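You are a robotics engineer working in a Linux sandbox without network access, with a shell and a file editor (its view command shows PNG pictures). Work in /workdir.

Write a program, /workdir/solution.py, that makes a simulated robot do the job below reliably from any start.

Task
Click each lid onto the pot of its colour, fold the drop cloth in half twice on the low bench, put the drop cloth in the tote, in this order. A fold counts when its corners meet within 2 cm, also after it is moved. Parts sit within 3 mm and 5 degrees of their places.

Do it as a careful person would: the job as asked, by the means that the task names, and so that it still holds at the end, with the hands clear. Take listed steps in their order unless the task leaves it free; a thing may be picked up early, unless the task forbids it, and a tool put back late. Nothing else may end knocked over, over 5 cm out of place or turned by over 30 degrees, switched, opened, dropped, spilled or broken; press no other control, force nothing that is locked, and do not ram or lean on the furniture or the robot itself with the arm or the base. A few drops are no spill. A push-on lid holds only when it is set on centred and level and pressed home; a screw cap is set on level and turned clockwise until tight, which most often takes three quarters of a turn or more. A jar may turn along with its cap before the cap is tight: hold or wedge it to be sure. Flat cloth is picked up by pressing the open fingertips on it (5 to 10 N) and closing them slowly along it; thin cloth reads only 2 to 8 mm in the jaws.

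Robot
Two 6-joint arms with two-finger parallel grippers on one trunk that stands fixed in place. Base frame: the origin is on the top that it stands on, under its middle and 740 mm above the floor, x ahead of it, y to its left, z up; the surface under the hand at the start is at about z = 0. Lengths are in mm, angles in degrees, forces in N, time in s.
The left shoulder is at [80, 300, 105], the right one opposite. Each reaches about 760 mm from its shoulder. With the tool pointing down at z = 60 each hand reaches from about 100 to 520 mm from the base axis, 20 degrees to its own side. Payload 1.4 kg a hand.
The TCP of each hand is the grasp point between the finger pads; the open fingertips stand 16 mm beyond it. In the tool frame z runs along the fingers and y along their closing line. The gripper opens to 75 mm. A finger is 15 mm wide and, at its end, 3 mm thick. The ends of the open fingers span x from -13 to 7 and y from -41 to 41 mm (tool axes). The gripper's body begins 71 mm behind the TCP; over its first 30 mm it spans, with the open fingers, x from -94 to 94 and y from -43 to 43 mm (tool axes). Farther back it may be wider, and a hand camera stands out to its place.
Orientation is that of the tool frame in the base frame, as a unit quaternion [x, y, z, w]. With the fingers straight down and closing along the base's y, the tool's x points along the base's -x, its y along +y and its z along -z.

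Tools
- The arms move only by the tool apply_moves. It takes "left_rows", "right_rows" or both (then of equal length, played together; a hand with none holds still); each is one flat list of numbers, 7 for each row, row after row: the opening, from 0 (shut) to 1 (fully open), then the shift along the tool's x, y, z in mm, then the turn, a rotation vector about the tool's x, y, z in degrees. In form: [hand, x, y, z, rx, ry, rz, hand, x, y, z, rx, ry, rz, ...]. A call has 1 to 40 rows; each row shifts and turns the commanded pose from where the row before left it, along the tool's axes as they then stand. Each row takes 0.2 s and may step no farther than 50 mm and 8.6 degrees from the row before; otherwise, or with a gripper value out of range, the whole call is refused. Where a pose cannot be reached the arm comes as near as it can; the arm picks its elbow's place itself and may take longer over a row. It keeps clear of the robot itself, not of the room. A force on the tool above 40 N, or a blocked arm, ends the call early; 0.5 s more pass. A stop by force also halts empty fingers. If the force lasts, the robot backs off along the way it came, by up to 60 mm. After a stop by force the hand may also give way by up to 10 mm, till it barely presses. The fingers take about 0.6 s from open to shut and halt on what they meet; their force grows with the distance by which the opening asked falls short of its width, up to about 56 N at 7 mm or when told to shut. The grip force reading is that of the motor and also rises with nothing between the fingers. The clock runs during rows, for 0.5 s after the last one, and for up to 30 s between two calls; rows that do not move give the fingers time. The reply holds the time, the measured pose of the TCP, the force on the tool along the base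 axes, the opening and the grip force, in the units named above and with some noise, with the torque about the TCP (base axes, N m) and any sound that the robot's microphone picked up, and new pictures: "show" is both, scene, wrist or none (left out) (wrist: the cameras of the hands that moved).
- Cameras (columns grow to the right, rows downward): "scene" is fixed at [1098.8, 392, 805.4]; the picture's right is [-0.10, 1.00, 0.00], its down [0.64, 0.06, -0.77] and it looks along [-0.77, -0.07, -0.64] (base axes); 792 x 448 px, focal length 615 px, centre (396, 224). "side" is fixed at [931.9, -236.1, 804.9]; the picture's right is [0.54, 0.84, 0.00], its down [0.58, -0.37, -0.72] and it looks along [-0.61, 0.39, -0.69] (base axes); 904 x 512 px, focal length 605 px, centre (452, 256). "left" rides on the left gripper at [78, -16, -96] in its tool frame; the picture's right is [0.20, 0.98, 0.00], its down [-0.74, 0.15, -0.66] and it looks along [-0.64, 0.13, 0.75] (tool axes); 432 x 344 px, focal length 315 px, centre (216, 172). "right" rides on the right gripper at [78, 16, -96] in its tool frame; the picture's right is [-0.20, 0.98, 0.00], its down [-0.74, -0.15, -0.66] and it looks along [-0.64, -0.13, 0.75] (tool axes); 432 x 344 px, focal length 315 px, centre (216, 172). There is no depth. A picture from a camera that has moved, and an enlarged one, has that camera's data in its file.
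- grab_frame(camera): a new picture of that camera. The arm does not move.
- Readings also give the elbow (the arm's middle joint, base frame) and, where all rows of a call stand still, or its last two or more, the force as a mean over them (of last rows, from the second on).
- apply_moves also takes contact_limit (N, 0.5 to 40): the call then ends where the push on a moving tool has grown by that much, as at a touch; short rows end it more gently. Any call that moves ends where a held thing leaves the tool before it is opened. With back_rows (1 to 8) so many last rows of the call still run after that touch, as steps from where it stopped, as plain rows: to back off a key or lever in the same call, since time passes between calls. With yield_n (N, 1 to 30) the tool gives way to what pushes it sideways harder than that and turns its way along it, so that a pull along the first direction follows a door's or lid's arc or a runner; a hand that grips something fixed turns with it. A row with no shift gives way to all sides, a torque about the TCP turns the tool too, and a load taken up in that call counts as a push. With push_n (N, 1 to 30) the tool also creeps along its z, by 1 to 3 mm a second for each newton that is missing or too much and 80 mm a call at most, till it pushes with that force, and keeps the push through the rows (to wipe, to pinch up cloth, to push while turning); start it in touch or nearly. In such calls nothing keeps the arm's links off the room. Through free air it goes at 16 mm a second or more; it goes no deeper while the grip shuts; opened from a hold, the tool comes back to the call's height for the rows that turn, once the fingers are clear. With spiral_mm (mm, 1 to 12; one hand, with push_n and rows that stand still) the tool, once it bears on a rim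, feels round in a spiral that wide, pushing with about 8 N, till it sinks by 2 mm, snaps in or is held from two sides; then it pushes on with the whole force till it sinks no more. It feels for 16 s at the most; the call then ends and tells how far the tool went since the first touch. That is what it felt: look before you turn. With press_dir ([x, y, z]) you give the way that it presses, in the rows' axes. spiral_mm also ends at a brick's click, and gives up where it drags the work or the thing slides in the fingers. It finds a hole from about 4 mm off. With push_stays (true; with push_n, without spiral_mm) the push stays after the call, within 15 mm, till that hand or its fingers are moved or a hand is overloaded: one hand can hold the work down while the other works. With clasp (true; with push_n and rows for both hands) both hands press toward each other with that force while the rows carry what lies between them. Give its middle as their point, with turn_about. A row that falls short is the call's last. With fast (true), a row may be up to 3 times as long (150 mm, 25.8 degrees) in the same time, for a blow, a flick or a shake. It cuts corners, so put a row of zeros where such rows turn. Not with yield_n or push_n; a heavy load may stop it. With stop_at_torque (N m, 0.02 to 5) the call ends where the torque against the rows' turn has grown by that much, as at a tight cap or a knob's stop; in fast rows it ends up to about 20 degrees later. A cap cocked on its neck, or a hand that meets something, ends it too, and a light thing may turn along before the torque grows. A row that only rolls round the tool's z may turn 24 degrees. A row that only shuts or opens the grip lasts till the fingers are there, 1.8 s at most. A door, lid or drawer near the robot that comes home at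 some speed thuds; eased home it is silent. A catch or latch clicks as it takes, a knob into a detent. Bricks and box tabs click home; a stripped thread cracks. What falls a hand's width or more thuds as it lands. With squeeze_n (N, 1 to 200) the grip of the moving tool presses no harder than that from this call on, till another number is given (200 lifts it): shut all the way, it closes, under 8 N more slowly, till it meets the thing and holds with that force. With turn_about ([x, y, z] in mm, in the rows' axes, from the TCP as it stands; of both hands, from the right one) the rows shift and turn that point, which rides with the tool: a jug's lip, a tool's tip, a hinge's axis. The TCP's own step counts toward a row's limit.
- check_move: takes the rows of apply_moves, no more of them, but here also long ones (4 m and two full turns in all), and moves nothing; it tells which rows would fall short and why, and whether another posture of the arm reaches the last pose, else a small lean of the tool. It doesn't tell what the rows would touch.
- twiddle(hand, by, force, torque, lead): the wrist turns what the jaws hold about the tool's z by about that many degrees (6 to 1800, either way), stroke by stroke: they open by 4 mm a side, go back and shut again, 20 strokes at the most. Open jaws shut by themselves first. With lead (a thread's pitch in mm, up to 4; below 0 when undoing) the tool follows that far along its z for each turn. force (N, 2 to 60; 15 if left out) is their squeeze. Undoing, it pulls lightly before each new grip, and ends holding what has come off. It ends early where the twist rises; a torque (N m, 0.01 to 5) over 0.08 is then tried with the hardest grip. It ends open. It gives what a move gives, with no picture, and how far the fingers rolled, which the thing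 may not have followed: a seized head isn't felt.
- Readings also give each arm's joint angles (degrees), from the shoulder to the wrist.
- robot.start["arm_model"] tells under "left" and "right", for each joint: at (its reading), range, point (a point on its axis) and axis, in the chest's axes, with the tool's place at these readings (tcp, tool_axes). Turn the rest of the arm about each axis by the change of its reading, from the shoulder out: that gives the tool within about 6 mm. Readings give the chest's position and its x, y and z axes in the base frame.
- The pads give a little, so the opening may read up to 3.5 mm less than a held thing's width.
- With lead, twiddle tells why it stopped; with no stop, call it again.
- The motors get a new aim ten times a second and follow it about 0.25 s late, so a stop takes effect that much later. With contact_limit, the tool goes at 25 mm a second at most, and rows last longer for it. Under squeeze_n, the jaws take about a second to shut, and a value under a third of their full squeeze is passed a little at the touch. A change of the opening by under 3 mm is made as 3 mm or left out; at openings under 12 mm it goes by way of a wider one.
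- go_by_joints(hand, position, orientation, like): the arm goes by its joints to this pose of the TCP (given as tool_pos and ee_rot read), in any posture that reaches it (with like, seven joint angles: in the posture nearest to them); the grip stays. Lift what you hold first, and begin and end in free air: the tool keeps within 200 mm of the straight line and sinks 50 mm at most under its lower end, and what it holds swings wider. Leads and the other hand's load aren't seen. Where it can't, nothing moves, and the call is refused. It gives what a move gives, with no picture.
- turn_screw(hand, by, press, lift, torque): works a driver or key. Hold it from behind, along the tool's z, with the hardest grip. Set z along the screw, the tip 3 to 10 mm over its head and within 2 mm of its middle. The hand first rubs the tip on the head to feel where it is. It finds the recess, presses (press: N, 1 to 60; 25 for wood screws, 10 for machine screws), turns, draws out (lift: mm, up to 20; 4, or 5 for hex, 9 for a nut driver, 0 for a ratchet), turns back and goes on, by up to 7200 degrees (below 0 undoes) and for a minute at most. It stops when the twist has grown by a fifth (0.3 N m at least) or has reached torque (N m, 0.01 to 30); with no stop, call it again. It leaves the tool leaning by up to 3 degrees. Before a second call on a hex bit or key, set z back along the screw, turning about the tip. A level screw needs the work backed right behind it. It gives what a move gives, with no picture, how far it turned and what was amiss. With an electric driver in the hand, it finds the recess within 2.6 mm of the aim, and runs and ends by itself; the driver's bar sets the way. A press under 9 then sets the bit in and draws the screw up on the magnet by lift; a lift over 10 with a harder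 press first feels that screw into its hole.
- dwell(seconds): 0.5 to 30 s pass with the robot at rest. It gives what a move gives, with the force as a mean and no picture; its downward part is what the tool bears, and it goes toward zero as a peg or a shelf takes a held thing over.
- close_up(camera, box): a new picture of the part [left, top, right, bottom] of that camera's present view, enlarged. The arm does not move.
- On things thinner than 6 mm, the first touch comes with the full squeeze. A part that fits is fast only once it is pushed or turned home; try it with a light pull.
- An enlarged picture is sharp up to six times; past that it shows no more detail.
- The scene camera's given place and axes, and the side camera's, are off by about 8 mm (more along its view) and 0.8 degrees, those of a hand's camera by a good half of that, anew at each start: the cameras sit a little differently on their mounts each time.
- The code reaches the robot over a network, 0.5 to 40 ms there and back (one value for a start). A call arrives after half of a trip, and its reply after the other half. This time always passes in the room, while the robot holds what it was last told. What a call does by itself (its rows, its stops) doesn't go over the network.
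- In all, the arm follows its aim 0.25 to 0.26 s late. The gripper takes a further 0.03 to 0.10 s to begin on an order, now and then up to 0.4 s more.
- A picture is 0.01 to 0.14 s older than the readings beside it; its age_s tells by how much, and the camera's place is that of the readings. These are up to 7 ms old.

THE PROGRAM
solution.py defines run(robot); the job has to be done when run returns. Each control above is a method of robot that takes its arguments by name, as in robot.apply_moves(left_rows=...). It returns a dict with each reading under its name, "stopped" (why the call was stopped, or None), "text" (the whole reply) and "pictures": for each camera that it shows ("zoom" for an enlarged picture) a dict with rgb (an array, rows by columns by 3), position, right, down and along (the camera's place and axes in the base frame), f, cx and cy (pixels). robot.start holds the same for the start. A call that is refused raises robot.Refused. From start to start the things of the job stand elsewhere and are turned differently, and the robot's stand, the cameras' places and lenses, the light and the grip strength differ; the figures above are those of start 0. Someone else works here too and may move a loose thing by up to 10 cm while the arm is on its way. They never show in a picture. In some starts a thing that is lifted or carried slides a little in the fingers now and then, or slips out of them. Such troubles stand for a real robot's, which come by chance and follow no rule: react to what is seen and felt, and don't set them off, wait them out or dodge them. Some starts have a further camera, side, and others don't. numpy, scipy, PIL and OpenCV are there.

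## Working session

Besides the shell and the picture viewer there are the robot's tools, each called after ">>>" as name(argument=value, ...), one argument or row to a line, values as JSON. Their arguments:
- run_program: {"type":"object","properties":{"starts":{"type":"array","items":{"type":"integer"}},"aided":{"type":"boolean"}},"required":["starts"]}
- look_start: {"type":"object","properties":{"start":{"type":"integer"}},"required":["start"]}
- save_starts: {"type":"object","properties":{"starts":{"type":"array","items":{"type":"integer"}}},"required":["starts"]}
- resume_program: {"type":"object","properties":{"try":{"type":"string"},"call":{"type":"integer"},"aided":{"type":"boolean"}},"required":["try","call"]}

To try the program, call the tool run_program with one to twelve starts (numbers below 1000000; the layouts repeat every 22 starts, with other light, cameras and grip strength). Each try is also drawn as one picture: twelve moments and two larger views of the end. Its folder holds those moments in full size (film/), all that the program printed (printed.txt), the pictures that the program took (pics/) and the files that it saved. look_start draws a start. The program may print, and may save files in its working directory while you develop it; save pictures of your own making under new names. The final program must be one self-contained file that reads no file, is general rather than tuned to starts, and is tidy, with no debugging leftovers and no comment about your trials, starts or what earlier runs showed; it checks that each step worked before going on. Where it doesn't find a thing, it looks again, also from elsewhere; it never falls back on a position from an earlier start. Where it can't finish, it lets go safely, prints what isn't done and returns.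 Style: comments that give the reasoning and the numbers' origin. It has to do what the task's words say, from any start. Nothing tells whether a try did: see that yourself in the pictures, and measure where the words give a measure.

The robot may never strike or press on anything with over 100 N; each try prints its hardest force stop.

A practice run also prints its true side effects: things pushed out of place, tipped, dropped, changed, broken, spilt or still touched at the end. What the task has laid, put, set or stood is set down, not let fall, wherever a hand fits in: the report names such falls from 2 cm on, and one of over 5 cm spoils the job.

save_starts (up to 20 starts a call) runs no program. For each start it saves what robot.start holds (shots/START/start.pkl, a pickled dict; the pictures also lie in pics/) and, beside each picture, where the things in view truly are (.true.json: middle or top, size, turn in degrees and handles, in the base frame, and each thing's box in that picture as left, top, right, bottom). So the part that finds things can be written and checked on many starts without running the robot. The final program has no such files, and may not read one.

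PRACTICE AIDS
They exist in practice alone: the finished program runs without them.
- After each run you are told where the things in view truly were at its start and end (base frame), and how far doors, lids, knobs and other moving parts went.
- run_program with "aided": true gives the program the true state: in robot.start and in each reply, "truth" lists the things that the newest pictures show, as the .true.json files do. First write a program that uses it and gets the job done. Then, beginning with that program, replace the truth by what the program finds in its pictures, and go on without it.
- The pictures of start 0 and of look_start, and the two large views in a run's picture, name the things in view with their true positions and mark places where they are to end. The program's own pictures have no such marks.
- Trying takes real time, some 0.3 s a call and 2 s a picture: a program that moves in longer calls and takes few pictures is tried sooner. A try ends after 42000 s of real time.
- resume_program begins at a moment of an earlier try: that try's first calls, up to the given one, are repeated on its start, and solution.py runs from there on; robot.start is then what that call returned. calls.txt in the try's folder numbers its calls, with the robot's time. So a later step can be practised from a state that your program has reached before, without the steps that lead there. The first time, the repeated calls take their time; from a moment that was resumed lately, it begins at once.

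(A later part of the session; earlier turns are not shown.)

View /workdir/view/a.png

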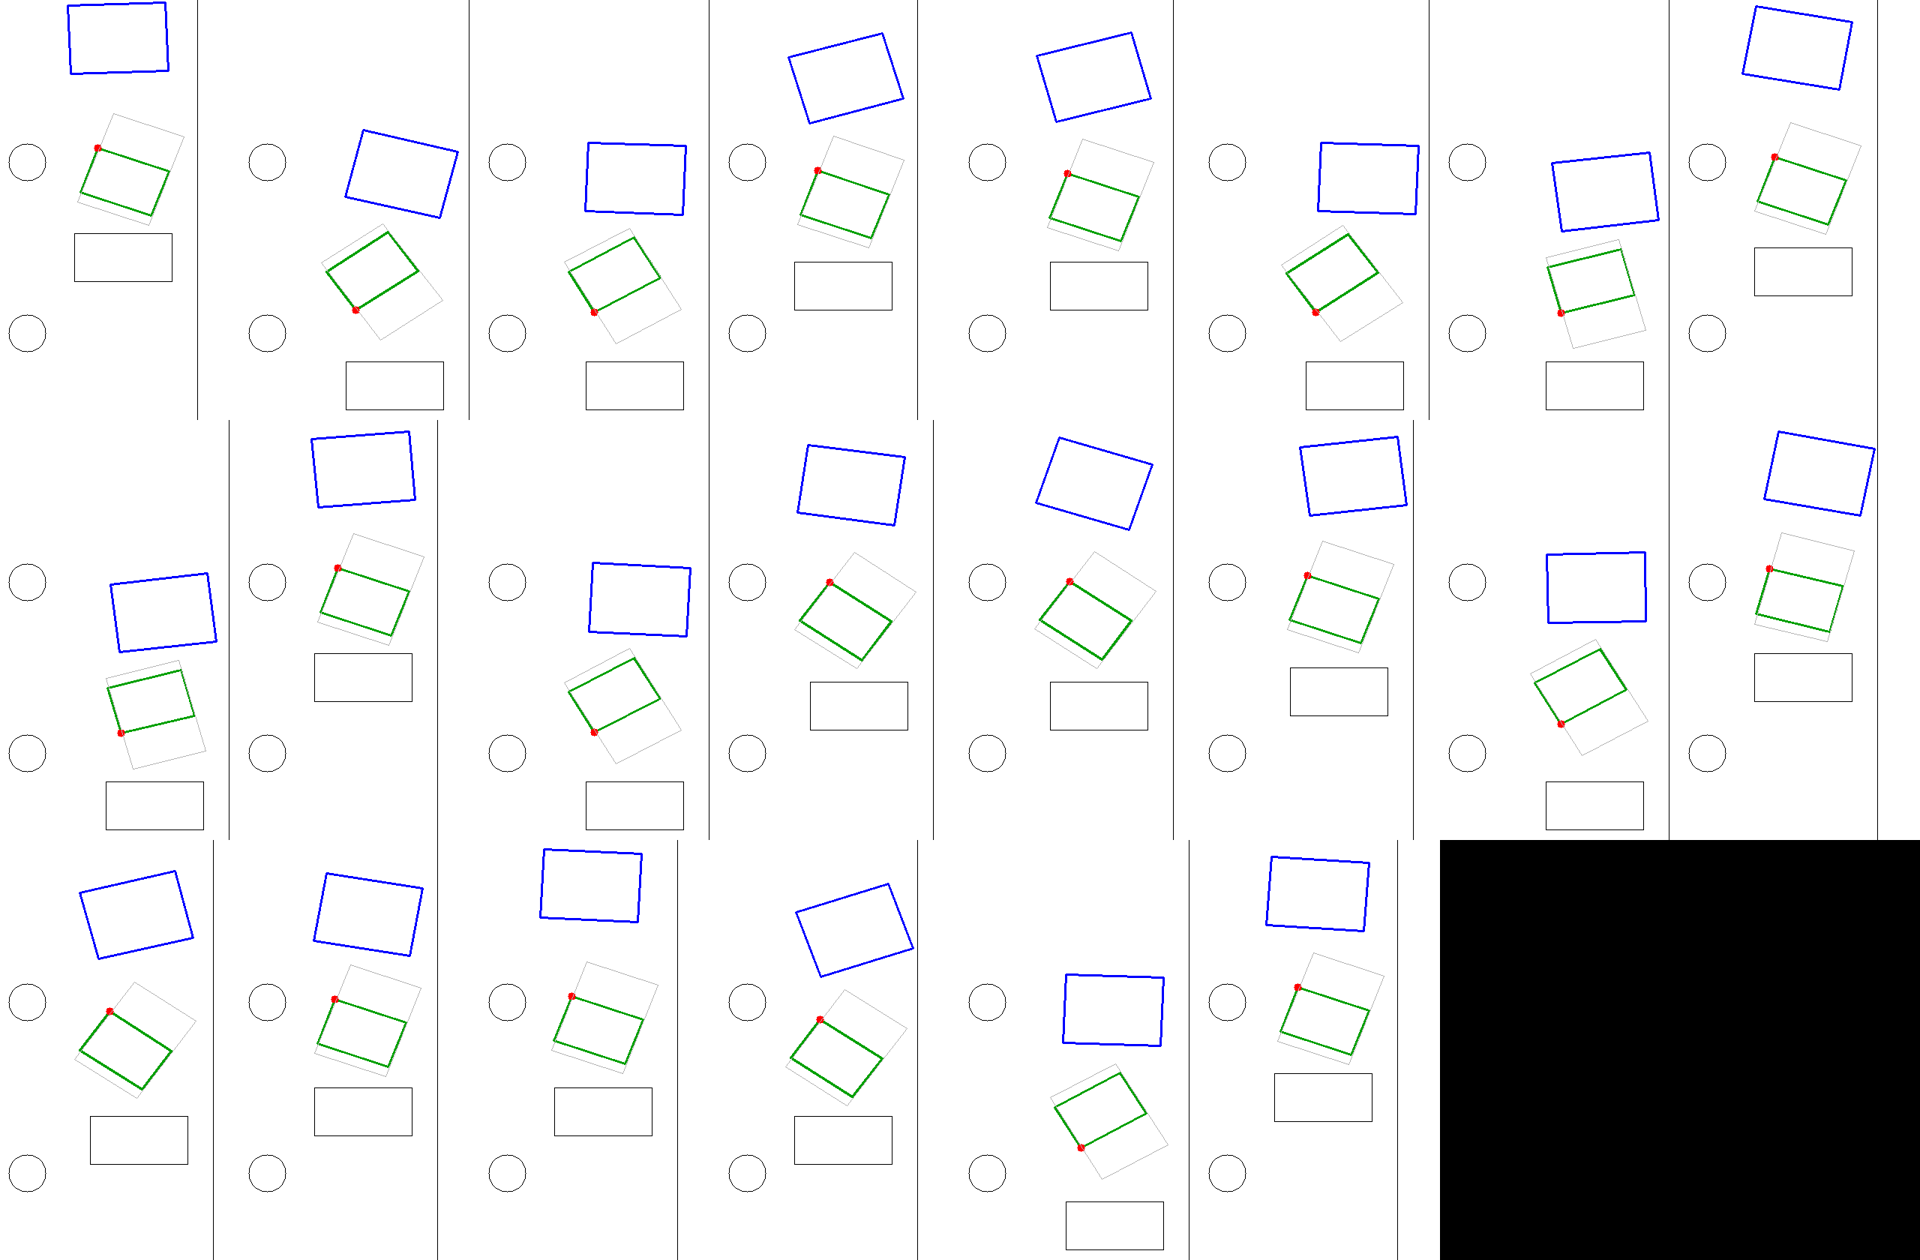

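```bash
cd /workdir; cat > /tmp/e.py <<'EOF'
from sub import *
between('i_fold.py','    # -- into the tote',None,'''    def lift_off(self, arms):
        """Opens the jaws just enough for the cloth to drop out, and draws the hands straight up."""
        self.set_jaws({arm: 20 for arm in arms}, 2)
        for arm in arms:
            arm.hold = None
        self.follow({arm: arm.inverse(*pose_line(arm.pose, (arm.pose[0] + 45 * UP, arm.pose[1]), 12))
                     for arm in arms}, 80)
        self.set_jaws({arm: 45 for arm in arms})
''')
between('i_fold.py','        self.set_jaws({arm: 20 for arm in self.arms}, 2)','        for arm in self.arms:\n            keep(self, self.hand_shot(arm), \'folded\')','        self.lift_off(self.arms)\n')
open('/workdir/src/j_stow.py','w').write('''

# ----------------------------------------------------------------------------
# Stowing: only one arm reaches into the tote. Hung by a corner the cloth would rumple, so
# the hand drags it over the rim.
# ----------------------------------------------------------------------------

# The fingertips' way in the tote's axes: along its length, toward its far wall, and up. The last
# leg swings the cloth round, till its long side lies along the tote's.
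STOW_WAY = np.array([(-75, -140, 88), (-45, -30, 88), (20, 55, 60), (115, 80, 20)])


class Stower(Folder):
    def stow(self, lower, depth):
        """Of the open corner and the one across from it, the one that points at the tote leads."""
        arm = min(self.arms, key=lambda arm: norm(arm.base - self.tote.place))
        frame, width = self.frame_of(lower)
        corner, ahead = lower[self.near], frame(0, width) - frame(0)
        if along(corner.inward) @ (self.tote.place - corner.place) > 0:
            corner, ahead = Corner(frame(-depth), corner.inward + np.pi), -ahead
        axes = self.tote.axes.T * np.sign([[self.tote.axes[:, 0] @ ahead],
                                           [self.tote.axes[:, 1] @ (self.tote.place - corner.place)], [1]])
        stops = at_height(self.tote.place, 0) + STOW_WAY @ axes
        self.among(self.drapes(50), lambda: self.park(corner.place[None], [self.other(arm)]))
        corner = self.take_stack(arm, corner, scoop(22), spread=20, both_ways=True)
        see(self, 'scooped')
        stops = np.vstack([arm.tip - 25 * along(corner.inward) + 25 * UP, stops])
        # The hand turns along with the cloth, which trails about 170 mm behind it.
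        tail, tip, postures = arm.tip + 170 * along(corner.inward), arm.tip, [arm.q]
        for stop in stops:
            for tip in np.linspace(tip, stop, 10):
                tail = tip + 170 * unit(at_height(tail - tip, 0))
            postures.append(self.upright(arm, tip, heading(tail - tip) + arm.hold.yaw, postures[-1]))
            note('stop', tip, heading(tail - tip) / DEG, postures[-1] / DEG)
        for k in range(1, len(postures)):
            path = through(postures[k - 1:k + 1], 12)
            note('clear', self.clearance(arm, path, touch=30).min())
            self.follow({arm: path}, 90, rest=1)
            see(self, 'stow %d' % k)
        keep(self, self.hand_shot(arm), 'in')
        self.lift_off([arm])
        keep(self, self.hand_shot(arm), 'off')
        self.carry({arm: [at_height(arm.tip, 130)]})
        self.among(self.drapes(50), lambda: self.park(self.tote.place[None], [arm]))
        see(self, 'stowed')
''')
EOF
PYTHONPATH=. python3 /tmp/e.py; cat > exp/f3.py <<'EOF'
def main(robot):
    m=load(robot,'062_start4',Stower,'twice');m.take(robot.start)
    m.stow(m.lower,170)
EOF
cat exp/f3.py | sh mk.sh; sed -n '/def park/,/def hand_shot/p' src/d_survey.py
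```

```text
    def park(self, points, arms=None):
        """Draws the arms in, out of the fixed cameras' way to these points."""
        for arm in arms or self.arms:
            yaws, postures = grid(np.arange(0, 121, 15) * arm.side, np.arange(3))
            bends = np.array([[-32, 12, -10], [-12, -8, -10], [15, -20, -10]])[postures]
            q = arm.true_angles(np.c_[yaws, bends, 0 * yaws, 0 * yaws] * DEG)
            q = np.vstack([arm.q, q[self.is_free(arm, q)]])
            cost = self.blocked(arm, q, points) + 0.012 * norm(q - arm.q)
            cost += (arm.forward(q)[0][:, 2] < 135) | (q[:, 0] * arm.side < -5 * DEG)
            for k in np.argsort(cost)[:12]:
                if k == 0:
                    break
                path = self.route(arm, q[k])
                if path is not None and self.follow({arm: path}, 260):
                    break

    # -- calibration ----------------------------------------------------------

    def refit(self, rounds=3):
        unknowns = {u: None for s in self.sightings for u in (*s.shot.twists, *s.body.twists)}
        if unknowns:
            adjust(self.sightings, list(unknowns), rounds)

    def align(self, shot, reach, others=()):
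        """Lays a new picture on the known things, from up to so many mm off. Gives the
        sightings that fit, and leaves the shot's own pose there."""
        own = shot.play if isinstance(shot, HandShot) else shot.errors
        give, before = own.give, own.value.copy()
        if isinstance(shot, HandShot):
            own.give = np.full(6, max(reach / 25, 0.3) * DEG)
        if reach > 14:
            scale = min(shot.mm_per_pixel(body.place) for body in self.bodies)
            adjust(rough_shift(shot, self.bodies, min(reach / scale, 75)), [own])
        found = lock_on(shot, self.bodies, [own], min(reach, 14), others)
        own.give = give
        found = [s for s in found if s.share > 0.5]
        if sum(len(s.points) for s in found) < 25:
            own.value[:] = before
            shot.update()
            return []
        return found

    def discover(self, shots, around, span=260):
        """Adds the missing pots and lids that these pictures show."""
        for colour in [colour for colour in HUES if colour not in self.capped]:
            kinds = {kind: known for kind, known in ((Pot, self.pots), (Lid, self.lids))
                     if colour not in known}
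            while kinds:
                body, sure = max((seek(shots, colour, kind, square_round(around, span, 5, z),
                                       self.bodies) for kind in kinds for z in kind.LEVELS),
                                 key=lambda pair: pair[1] - 0.002 * abs(pair[0].place[2] - BOARD_TOP)
                                 if pair[0] else 0)
                if sure < 0.6:
                    break
                kinds.pop(type(body))[colour] = body

    def add_shot(self, shot, reach, around):
        found = self.align(shot, reach) if self.bodies else []
        if found or not self.pots:
            self.discover([shot], around)
            found = [s for s in match_all(shot, self.bodies, 3) if s.share > 0.5]
        self.sightings += found
        self.refit()
        return bool(found)

    def viewpoints(self, arm, targets, count):
        """Postures, as unlike each other as can be, whose camera looks at a target from
        free air. The fingers leave the picture's upper third free."""
        random = np.random.default_rng(len(self.sightings))
        q = random.uniform([-110, -25, -55, -60, -40, -100], [110, 70, 45, -6, 40, 100],
                           (30000, 6)) * DEG
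        place, tool = arm.forward(q)
        shot = self.mounts[arm]
        eye = place + tool @ shot.mount[0]
        sight = tool @ (shot.ray(shot.size * [0.5, 0.24]) @ shot.tool)
        chosen = []
        for target in targets:
            way = target - eye
            good = ((unit(way) * sight).sum(1) > np.cos(9 * DEG)) & (place[:, 2] < 300)
            good = np.flatnonzero(good & (way[:, 2] < -0.35 * norm(way)))
            good = good[np.argsort(norm(way[good]))][:250]
            good = good[self.is_free(arm, q[good], 30)]
            if len(good):
                chosen.append(q[good])
        result = [chosen[0][0]] if chosen else []
        for k in range(1, count if chosen else 0):
            options = chosen[k % len(chosen)]
            apart = norm((options[:, None] - np.array(result)) * [1, 2, 2, 2, 1.5, 0.8]).min(1)
            result.append(options[apart.argmax()])
        return result

    def calibrate(self, arm, board):
        targets = [board + 20 * UP] + ([self.tote.place + 30 * UP] if self.tote else [])
        targets.sort(key=lambda target: norm(target - arm.base))
        targets = [target for target in targets if norm(target - arm.base) < 1200]
        views = self.viewpoints(arm, targets, 10)
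        shots = []
        while views:
            # The nearest target first, while the errors are still large; then the shortest way.
            q = views.pop(int(np.argmin([norm(v - arm.q) for v in views])) if shots else 0)
            path = self.route(arm, q)
            if path is None or not self.follow({arm: path}, 260):
                continue
            shot = self.hand_shot(arm)
            if self.add_shot(shot, 70 if len(shots) < 2 else 35, board):
                shots.append(shot)
        if len(shots) < 4:
            raise Trouble(f"the {arm.name} hand's camera finds too little to calibrate on")
        self.sightings += sight_fingers(shots)
        arm.blur = 2.0

    def rematch(self, shots):
        """Matches the pictures anew, now that they fit together."""
        self.sightings = [s for s in self.sightings
                          if isinstance(s.body, Fingers) or s.shot not in shots]
        for shot in shots:
            self.sightings += [s for s in match_all(shot, self.bodies, 3) if s.share > 0.5]
        self.refit()

    def find_lids(self, shots):
        """One picture cannot tell a lid's height, so they are sought again in all together."""
        self.sightings = [s for s in self.sightings if s.body not in self.lids.values()]
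        self.lids = {}
        near = sorted(shots, key=lambda shot: shot.mm_per_pixel(self.board))
        self.discover([shot for shot in near if shot.shows(self.board, -150)][:10], self.board, 320)
        self.rematch(shots)
        for lid in self.lids.values():
            lid.settle()
        self.rematch(shots)
        self.things = self.bodies

    def survey(self):
        self.things = [Clutter]
        x, y = grid(np.arange(200, 651, 75), np.arange(-600, 851, 75))
        self.park(np.c_[x, y, 0 * x])
        shots = self.fixed_shots()
        board = densest(shots, ("red", "yellow", "green"), 110)
        tote = densest(shots, ("blue",), 90)
        self.park(np.vstack([square_round(board, 160, 40, 20), square_round(tote, 150, 100, 30)]))

        shots = self.fixed_shots(box_corners(board + 30 * UP, [260, 220, 30]))
        for shot in sorted(shots, key=lambda s: s.mm_per_pixel(board) / s.axes[2, 2] ** 2):
            self.add_shot(shot, 45, board)
        if self.pots:
            board = at_height(np.mean([body.place for body in self.bodies], 0), 0)
        self.board = board
        shots = self.fixed_shots(box_corners(tote + 30 * UP, [280, 260, 30]))
        found, sure = max((seek_tote(shot, tote) for shot in shots), key=lambda pair: pair[1],
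                          default=(None, 0))
        if sure > 0.5:
            self.tote = found
            for shot in shots:
                for reach in (20, 10, 4):
                    seen = match_all(shot, [found], reach)
                    adjust(self.sightings + seen, [found.pose, *self.cameras.values()], 2)
                self.sightings += seen

        for arm in sorted(self.arms, key=lambda arm: norm(arm.base - board)):
            self.calibrate(arm, board)
            self.park(square_round(board, 160, 40, 20), [arm])
        self.find_lids(list({s.shot: None for s in self.sightings}))
        if self.pots and self.lids:
            self.lid_side = unit(np.median([lid.place for lid in self.lids.values()], 0)
                                 - np.mean([pot.place for pot in self.pots.values()], 0))

    @property
    def board_pose(self):
        """The board's middle and yaw. The pots stand in a row along it, 36 mm off its middle,
        and the lids lie on the other side."""
        places = at_height([pot.place for pot in self.pots.values()] or [self.board], 0)
        if len(places) < len(HUES):
            return self.board, 0.0
        row = np.linalg.svd(places - places.mean(0))[2][0]
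        across = np.cross(UP, row)
        return places.mean(0) + 36 * np.sign(across @ self.lid_side) * across, heading(row)

    def look_again(self, arm):
        """Finds pots and loose lids anew, with the fixed cameras and from four sides with
        this arm's. What the older pictures told of the cameras and arms is kept."""
        self.things = [Clutter]
        self.park(square_round(self.board, 200, 40, 20))
        shots = self.fixed_shots(box_corners(self.board + 30 * UP, [320, 280, 30]))
        for q in self.viewpoints(arm, [self.board], 4):
            path = self.route(arm, q)
            if path is not None and self.follow({arm: path}, 260):
                shots.append(self.hand_shot(arm))
        self.pots = {}  # the old ones stay in the old pictures; the board may have shifted since
        for colour, lid in self.capped.items():
            self.capped[colour] = Lid(colour, lid.place, [20, 20, 1, DEG, DEG, 1e-4])
            trace(shots, self.capped[colour], [], 12)
        self.find_lids(shots)
```

>>> resume_program(
  try="062_start4",
  call=723,
  aided=true,
)

```text
start 4: the program ran to its end; ended at 1174 s after 35 calls; force stops 0; side effects: none; picture: runs/063_start4/film.png
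truly, at the start (base frame, mm): pot lid middle [443.0, -173.0, 19.0], turned 68.0 degrees; pot lid middle [553.0, -191.0, 19.0], turned 103.0 degrees; pot lid middle [295.0, -189.0, 19.0], turned 90.0 degrees; pot lid middle [365.0, -215.0, 19.0], turned -74.0 degrees; drop cloth middle [460.0, 177.0, 26.0], its own corners [[374.0, 268.0, 1.0], [449.0, 180.0, 1.0], [391.0, 42.0, 1.0], [525.0, 179.0, 1.0]], 17% lying open; low bench top [250.0, 230.0, 0.0], turned 90.0 degrees; tote top [398.0, 597.0, 4.0], turned 105.0 degrees; paint pot board middle [415.0, -135.0, 9.0], turned 90.0 degrees; paint pot strip middle [415.0, -99.0, 33.0], turned 90.0 degrees; tote middle [398.0, 597.0, 30.0], turned 105.0 degrees
truly, at the end (base frame, mm): pot lid middle [443.0, -173.0, 19.0], turned 68.0 degrees; pot lid middle [553.0, -191.0, 19.0], turned 103.0 degrees; pot lid middle [295.0, -189.0, 19.0], turned 90.0 degrees; pot lid middle [365.0, -215.0, 19.0], turned -74.0 degrees; drop cloth middle [385.0, 562.0, 27.0], its own corners [[262.0, 668.0, 15.0], [240.0, 649.0, 5.0], [264.0, 642.0, 48.0], [415.0, 478.0, 2.0]], 25% lying open; low bench top [250.0, 230.0, 0.0], turned 90.0 degrees; tote top [398.0, 598.0, 4.0], turned 105.0 degrees; tote middle [398.0, 598.0, 30.0], turned 105.0 degrees; paint pot board middle [415.0, -135.0, 9.0], turned 90.0 degrees; paint pot strip middle [415.0, -99.0, 33.0], turned 90.0 degrees
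```

```bash
cd /workdir/dev; cut -c1-250 ../runs/063_start4/notes.txt; python3 ks.py 063_start4 '.' 5
```

```text
0:    ! 1135.00 None ['taken']
4: stack 0.98 Corner([305.  299.5] in 285 angle 90 straight 0.00 hems [10.4 13.5]) expected [301.2 291.5   1. ]
4: pinch left Corner([305.  299.5] in 285 angle 90 straight 0.00 hems [10.4 13.5]) yaw -69.90 lean 10.00
7: pressed [-1.9 -0.  -2.3] [0.6, -1.3, 8.0] level -1.34
9: shut [-7.  -0.9 -1.9] 4.40 58.70
12: ## scooped t=1153 [[304, 283, 16], [296, 293, 26], [310, 268, 30], [301, 292, 1]] sides [16 28 38 17] [('l', 3, 15, 4.4, 'r')]
12: stop [297.3 301.5  24.2] -75.30 [-10.6  -2.4  36.6 -34.2  -0.  -59.7]
12: stop [505.  484.3  88.2] -123.29 [  13.    37.7  -27.8  -14.6   11.  -101.8]
12: stop [448.1 583.2  88. ] -95.54 [  26.8   38.8  -29.7  -12.7   11.5 -102.7]
12: stop [363.8 648.9  59.9] -71.07 [  37.3   41.9  -26.5  -11.3   17.5 -102.8]
12: stop [265.5 649.   19.9] -44.08 [ 51.4  30.7  -3.  -25.8   5.7 -90.5]
12: clear 30.70
15: ## stow 1 t=1155 [[298, 304, 40], [290, 312, 51], [304, 287, 52], [311, 313, 1]] sides [15 28 57 42] [('l', 0, 16, 4.4, 'r')]
15: clear 33.45
18: ## stow 2 t=1159 [[501, 485, 108], [495, 492, 120], [501, 464, 116], [453, 487, 6]] sides [ 15  28 122 112] [('l', 0, 20, 4.1, 'r')]
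18: clear 27.47
21: ## stow 3 t=1161 [[452, 580, 108], [445, 587, 121], [457, 560, 116], [459, 488, 7]] sides [ 16  29 130 136] [('l', 0, 19, 4.1, 'r')]
21: clear 54.79
24: ## stow 4 t=1164 [[368, 647, 77], [363, 651, 91], [378, 628, 83], [452, 488, 8]] sides [ 15  28 175 192] [('l', 0, 19, 4.1, 'r')]
24: clear 15.51
27: ## stow 5 t=1166 [[268, 651, 34], [260, 654, 47], [285, 638, 44], [419, 479, 8]] sides [ 15  29 211 230] [('l', 0, 15, 4.1, 'r')]
32: carry {'left': array([264.3, 647.8, 130. ])} gap 488.93 clear [10]
35: ## stowed t=1174 [[262, 668, 15], [240, 649, 5], [264, 642, 48], [415, 478, 2]] sides [ 30  49 227 244] []
18
```

View /workdir/view/a.png

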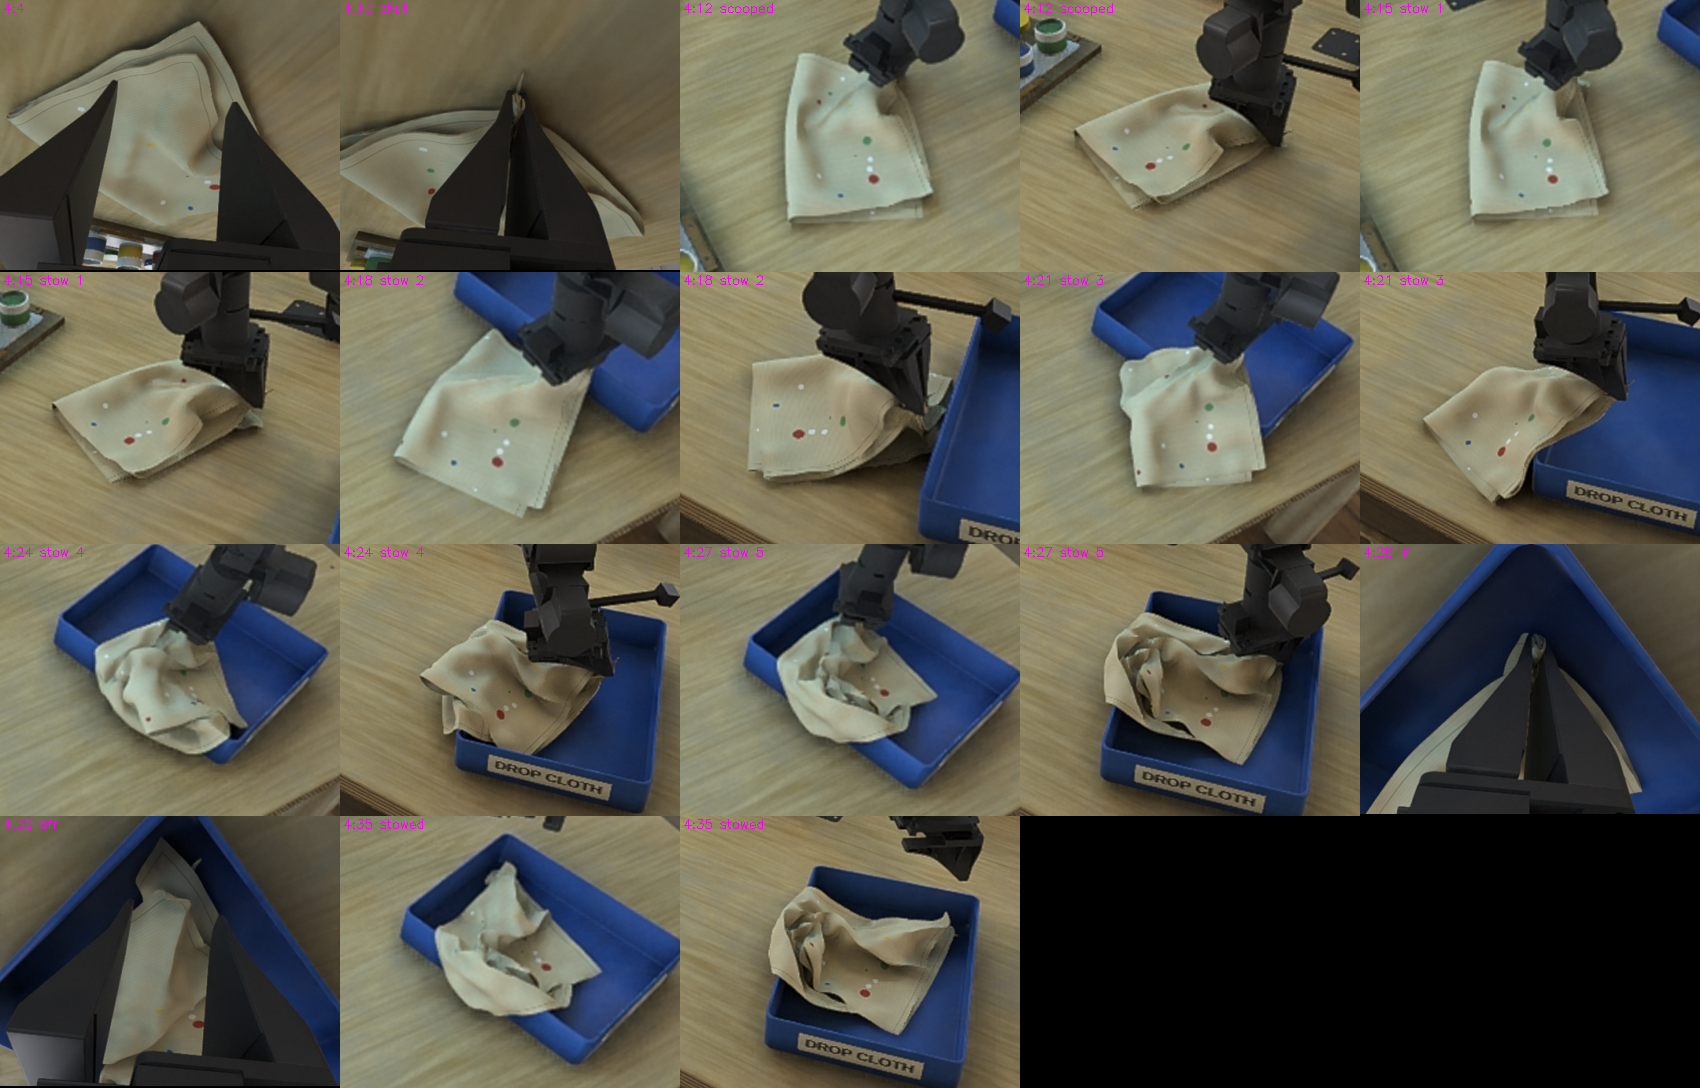

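```bash
cd /workdir/dev; cat ../exp/lab_stow.py ../exp/lab_flip.py | cut -c1-220; grep -E 'carry|stack|pinch' ../runs/057_start4/notes.txt | cut -c1-200; python3 ks.py 057_start4 '.' 5
```

```text
def main(robot):
    m=load(robot,'052_start4',Folder,'twice');m.take(robot.start);side=m.side;a=m.near
    corner=Corner(V(307,279,1),side.yaw-135*DEG)
    cross(m,a,corner,50,18,5,22,10);keep(m,m.hand_shot(a),'shut');see(m,'shut')
    u=along(15*DEG);v=along(105*DEG);T=lambda p,q,z:at_height(m.tote.place,z)+p*u+q*v
    y0=yaw_of(a.wish)/DEG;note('yaw',y0)
    def wish(y,l): return {a:tool_axes((y0+y)*DEG,l*DEG)}
    m.carry({a:[V(315,280,25)]},speed=50);keep(m,m.hand_shot(a),'up');see(m,'0')
    m.carry({a:[V(340,330,35),V(400,400,60)]},wish(-10,10),speed=70);see(m,'1')
    m.carry({a:[T(40,-150,85),T(55,-70,90)]},wish(-20,15),speed=70);see(m,'2')
    m.carry({a:[T(50,20,70),T(20,70,55)]},wish(5,20),speed=70);see(m,'3')
    m.carry({a:[T(-40,85,35),T(-100,72,14)]},wish(30,15),speed=70,rest=1);see(m,'4')
    m.let_go([a])
    m.set_jaws({a:JAW})
    for p,d in ((m.tote.place*[1,1,0],380),(T(-110,80,0),220)):
        s=m.look_at(a,p,heading(p-a.base),m.drapes(70),d)
        if s: keep(m,s,'look')
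    see(m,'end');save(m,'in')
def inspect(m,places):
    m.among(m.drapes(50),lambda:m.park(np.array(places),[m.far]))
    m.set_jaws({m.near:JAW})
    for p in places:
        s=m.look_at(m.near,p,heading(p-m.near.base),m.drapes(50),220)
        if s: keep(m,s,'look')
def scoop(m,arm,corner,inset,tool):
    place=corner.place+inset*along(corner.inward)
    m.set_jaws({arm:2*inset+20},2)
    m.among(m.drapes(25),lambda:m.travel(arm,arm.for_tip(place+42*UP,tool)))
    keep(m,m.hand_shot(arm),'above')
    m.pinch(arm,corner,tool,inset);keep(m,m.hand_shot(arm),'shut')
def main(robot):
    m=load(robot,'049_start4',Folder,'once');m.take(robot.start)
    lower=m.lower;far,near=m.far,m.near
    frame=m.frame_of({arm:c.place for arm,c in lower.items()})
    L=norm(lower[far].place-lower[near].place)
    m.among(m.drapes(50),lambda:m.park(frame(0)[None],[far]))
    side=m.side_of(frame);x=side(0,190)-side(0)
    pair=Corner(V(222,78,1),m.inward(near,side))
    scoop(m,near,pair,INSET,tool_axes(pair.inward,38*DEG))
    bend=m.take_stack(far,Corner(side(0),m.inward(far,side)),INSET-2,fence=x)
    c=along(side.yaw);start={a:at_height(a.tip,0) for a in m.arms}
    def go(stops,short=0,**k): m.carry({a:[start[a]+(s-short*(a is far))*c+z*UP for s,z in stops] for a in (far,near)},**k)
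    go([(0,50),(-30,175)],speed=100,wishes={near:tool_axes(50*DEG,10*DEG)});see(m,'dragged')
    t=truth_corners(m);target=t[t[:,2].argsort()[0]]
    end=(target-start[near])@c;fold=end-L/2;note('end',end)
    wishes={near:tool_axes(YAW*DEG,-40*DEG,-10*DEG),far:tool_axes(81*DEG,50*DEG)}
    go([(fold+10,L/2-35),(end-75,62)],short=SHORT_FAR,speed=100,wishes=wishes);see(m,'over')
    go([(end-SHORT_BY,HIGH)],short=SHORT_FAR,speed=60,rest=1);see(m,'placed')
    for a in m.arms: keep(m,m.hand_shot(a),'placed');note('tip',a.name,a.tip,side.measure(a.tip))
    m.set_jaws({a:45 for a in m.arms},2);m.wait(near,2);see(m,'opened')
    for a in m.arms: keep(m,m.hand_shot(a),'opened');a.hold=None
    m.carry({a:[a.tip+35*c+12*UP,at_height(a.tip+40*c,120)] for a in m.arms},speed=70)
    inspect(m,[side(end,220),side(end,10)])
    m.among(m.drapes(50),lambda:m.park(np.array([side(end,0),side(end,220),side(fold,0),side(fold,220)])))
    see(m,'folded');note([side.measure(p) for p in truth_corners(m)])
    m.side=side;save(m,'twice')
3: stack 0.55 Corner([544.1 210.7] in 193 angle 90 straight 0.00 hems [-2.2 -0.6]) expected [530. 188.   1.]
3: pinch left Corner([530. 188.] in 201 angle 90 straight 0.00 hems [0. 0.]) yaw 21.21 lean 10.00
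13: carry {'left': array([530., 290.,  25.])} gap 359.63 clear [41]
16: carry {'left': array([431.4, 433.9,  85. ])} gap 434.30 clear [52]
19: carry {'left': array([365.8, 582. ,  70. ])} gap 480.77 clear [27]
22: carry {'left': array([391.2, 661.2,  50. ])} gap 487.05 clear [45]
25: carry {'left': array([488.2, 716.2,  22. ])} gap 487.29 clear [14]
29: carry {'left': array([490.4, 718.3, 110. ])} gap 487.29 clear [-1]
18
```

View /workdir/view/a.png

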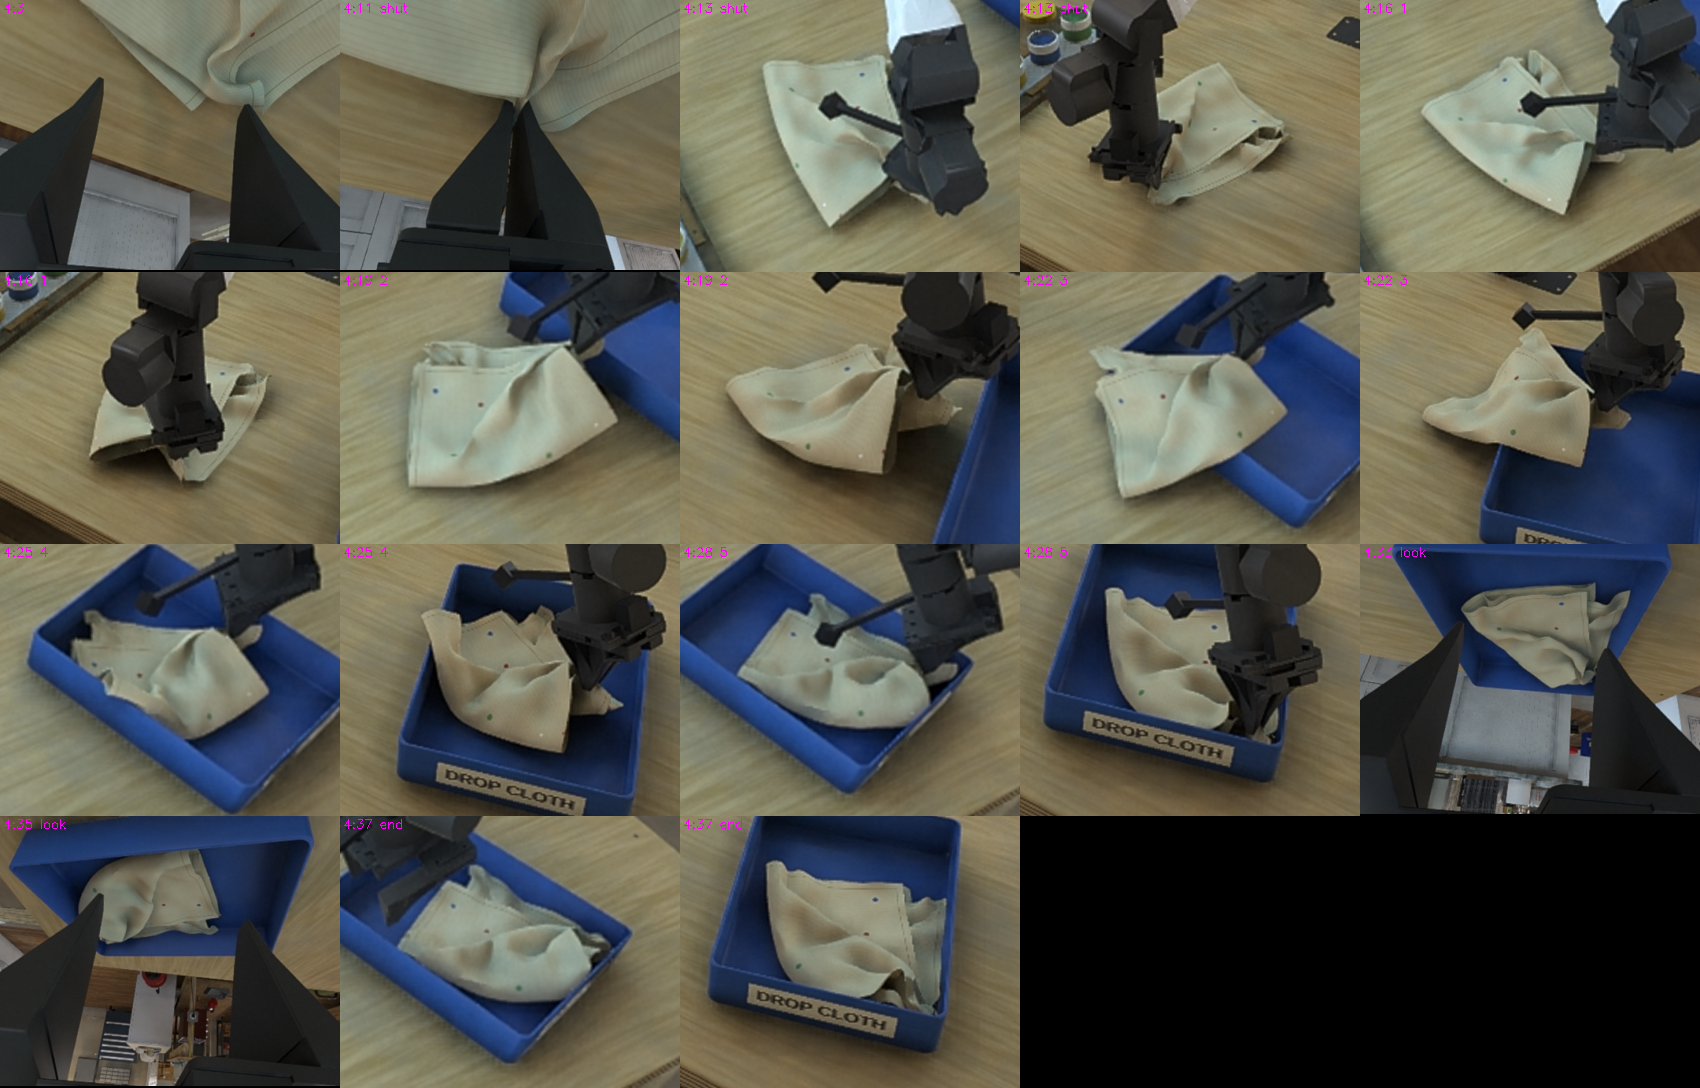

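```bash
cd /workdir; cat > exp/lab_drag.py <<'EOF'
def spread(m):
    c=truth_corners(m);d=c[:,None]-c;return 'MAX %.0f xy %.0f'%(norm(d).max(),norm(d[...,:2]).max())
def drag(m,arm,stops,yaws=None,speed=90):
    tail,tip=arm.tip+170*along(yaw_of(arm.pose[1])-arm.hold.yaw),arm.tip
    for k,stop in enumerate(stops):
        for tip in np.linspace(tip,stop,10): tail=tip+170*unit(at_height(tail-tip,0))
        yaw=heading(tail-tip)+arm.hold.yaw if yaws is None else yaws[k]*DEG
        q=m.upright(arm,tip,yaw,arm.q);path=through([arm.q,q],12)
        m.follow({arm:path},speed,rest=1);see(m,'s%d'%k);note(spread(m),'tip',tip,'yaw %.0f want %.0f'%(yaw_of(arm.pose[1])/DEG,wrap(yaw)/DEG),'clear %.0f'%m.clearance(arm,path,touch=30).min())
def finish(m,arm):
    m.lift_off([arm]);m.follow({arm:joint_line(arm.q,m.upright(arm,at_height(arm.tip,130),yaw_of(arm.pose[1]),arm.q))})
    m.among(m.drapes(50),lambda:m.park(m.tote.place[None],[arm]));see(m,'end');note(spread(m))
def setup(robot,run='062_start4'):
    m=load(robot,run,Stower,'twice');m.take(robot.start)
    frame,width=m.frame_of(m.lower);note(frame.origin,frame.yaw/DEG,width,frame.side)
    u=m.tote.axes[:,0]*np.sign(m.tote.axes[0,0]);v=np.cross(UP,u)
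    m.among(m.drapes(50),lambda:m.park(frame(0)[None],[m.right]))
    return m,frame,width,lambda p,q,z:at_height(m.tote.place,z)+p*u+q*v
EOF
cat exp/lab_drag.py - <<'EOF' | sh mk.sh
def main(robot):
    m,frame,width,T=setup(robot);a=m.left
    m.take_stack(a,m.lower[m.right],scoop(26),spread=20,both_ways=True);see(m,'shut');note(spread(m))
    drag(m,a,[V(535,250,20),V(480,370,40),T(-40,-140,88),T(-30,-20,80),T(20,60,55),T(115,75,20)])
    finish(m,a)
EOF
```

```text
(no output)
```

>>> resume_program(
  try="062_start4",
  call=723,
  aided=true,
)

```text
start 4: the program ran to its end; ended at 1173 s after 36 calls; force stops 0; side effects: none; picture: runs/064_start4/film.png
truly, at the start (base frame, mm): pot lid middle [443.0, -173.0, 19.0], turned 68.0 degrees; pot lid middle [553.0, -191.0, 19.0], turned 103.0 degrees; pot lid middle [295.0, -189.0, 19.0], turned 90.0 degrees; pot lid middle [365.0, -215.0, 19.0], turned -74.0 degrees; drop cloth middle [460.0, 177.0, 26.0], its own corners [[374.0, 268.0, 1.0], [449.0, 180.0, 1.0], [391.0, 42.0, 1.0], [525.0, 179.0, 1.0]], 17% lying open; low bench top [250.0, 230.0, 0.0], turned 90.0 degrees; tote top [398.0, 597.0, 4.0], turned 105.0 degrees; paint pot board middle [415.0, -135.0, 9.0], turned 90.0 degrees; paint pot strip middle [415.0, -99.0, 33.0], turned 90.0 degrees; tote middle [398.0, 597.0, 30.0], turned 105.0 degrees
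truly, at the end (base frame, mm): pot lid middle [443.0, -173.0, 19.0], turned 68.0 degrees; pot lid middle [553.0, -191.0, 19.0], turned 103.0 degrees; pot lid middle [295.0, -189.0, 19.0], turned 90.0 degrees; pot lid middle [365.0, -215.0, 19.0], turned -74.0 degrees; drop cloth middle [428.0, 594.0, 10.0], its own corners [[292.0, 617.0, 5.0], [290.0, 621.0, 9.0], [294.0, 609.0, 15.0], [288.0, 601.0, 5.0]], 25% lying open; low bench top [250.0, 230.0, 0.0], turned 90.0 degrees; tote top [398.0, 597.0, 4.0], turned 105.0 degrees; tote middle [398.0, 597.0, 30.0], turned 105.0 degrees; paint pot board middle [415.0, -135.0, 9.0], turned 90.0 degrees; paint pot strip middle [415.0, -99.0, 33.0], turned 90.0 degrees
```

```bash
cd /workdir/dev; cut -c1-200 ../runs/064_start4/notes.txt; python3 ks.py 064_start4 '.' 6
```

```text
0:    ! 1135.00 None ['taken']
0: [519.7 166.2   0. ] 60.15 251.89 1
4: stack 0.69 Corner([518.7 189.8] in 201 angle 90 straight 0.00 hems [-0.1  5.9]) expected [519.7 166.2   1. ]
4: pinch left Corner([518.7 189.8] in 201 angle 90 straight 0.00 hems [-0.1  5.9]) yaw 15.19 lean 10.00
7: pressed [-2.6  1.9 -3.4] [-0.5, -0.2, 5.8] level 0.57
9: shut [-1.3 -2.7 -2.3] 2.40 59.00
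12: ## shut t=1152 [[312, 292, 4], [315, 296, 10], [321, 280, 15], [312, 295, 1]] sides [ 7 17 22  4] [('l', 2, 200, 2.4, 'r')]
12: MAX 22 xy 17
15: ## s0 t=1154 [[324, 294, 5], [325, 299, 11], [336, 286, 15], [323, 296, 1]] sides [ 7 17 21  4] [('l', 2, 198, 2.4, 'r')]
15: MAX 22 xy 17 tip [535. 250.  20.] yaw 29 want 29 clear 30
18: ## s1 t=1157 [[284, 279, 5], [282, 283, 11], [298, 279, 15], [282, 280, 1]] sides [ 7 16 21  4] [('l', 2, 198, 2.4, 'r')]
18: MAX 21 xy 16 tip [480. 370.  40.] yaw 65 want 66 clear 54
21: ## s2 t=1160 [[281, 298, 3], [277, 300, 10], [292, 305, 14], [279, 297, 1]] sides [ 8 16 20  3] [('l', 2, 193, 2.4, 'r')]
21: MAX 20 xy 16 tip [393.7 455.1  88. ] yaw -266 want 95 clear 32
24: ## s3 t=1163 [[267, 416, 12], [264, 413, 19], [277, 404, 24], [269, 415, 1]] sides [ 8 16 26 11] [('l', 0, 202, 2.4, 'r')]
24: MAX 27 xy 16 tip [373.1 573.7  80. ] yaw -266 want 94 clear 26
27: ## s4 t=1165 [[281, 500, 5], [278, 501, 11], [288, 494, 19], [287, 484, 5]] sides [ 6 14 17 17] [('l', 2, 207, 2.4, 'r')]
27: MAX 20 xy 19 tip [401.2 663.8  55. ] yaw 82 want 83 clear 43
30: ## s5 t=1168 [[292, 617, 5], [290, 621, 9], [294, 609, 16], [288, 601, 5]] sides [ 6 14 14 16] [('l', 1, 212, 2.4, 'r')]
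30: MAX 20 xy 20 tip [489.3 702.3  20. ] yaw 59 want 58 clear 14
36: ## end t=1173 [[292, 617, 5], [290, 621, 9], [294, 609, 15], [288, 601, 5]] sides [ 6 14 14 16] []
36: MAX 20 xy 20
18
```

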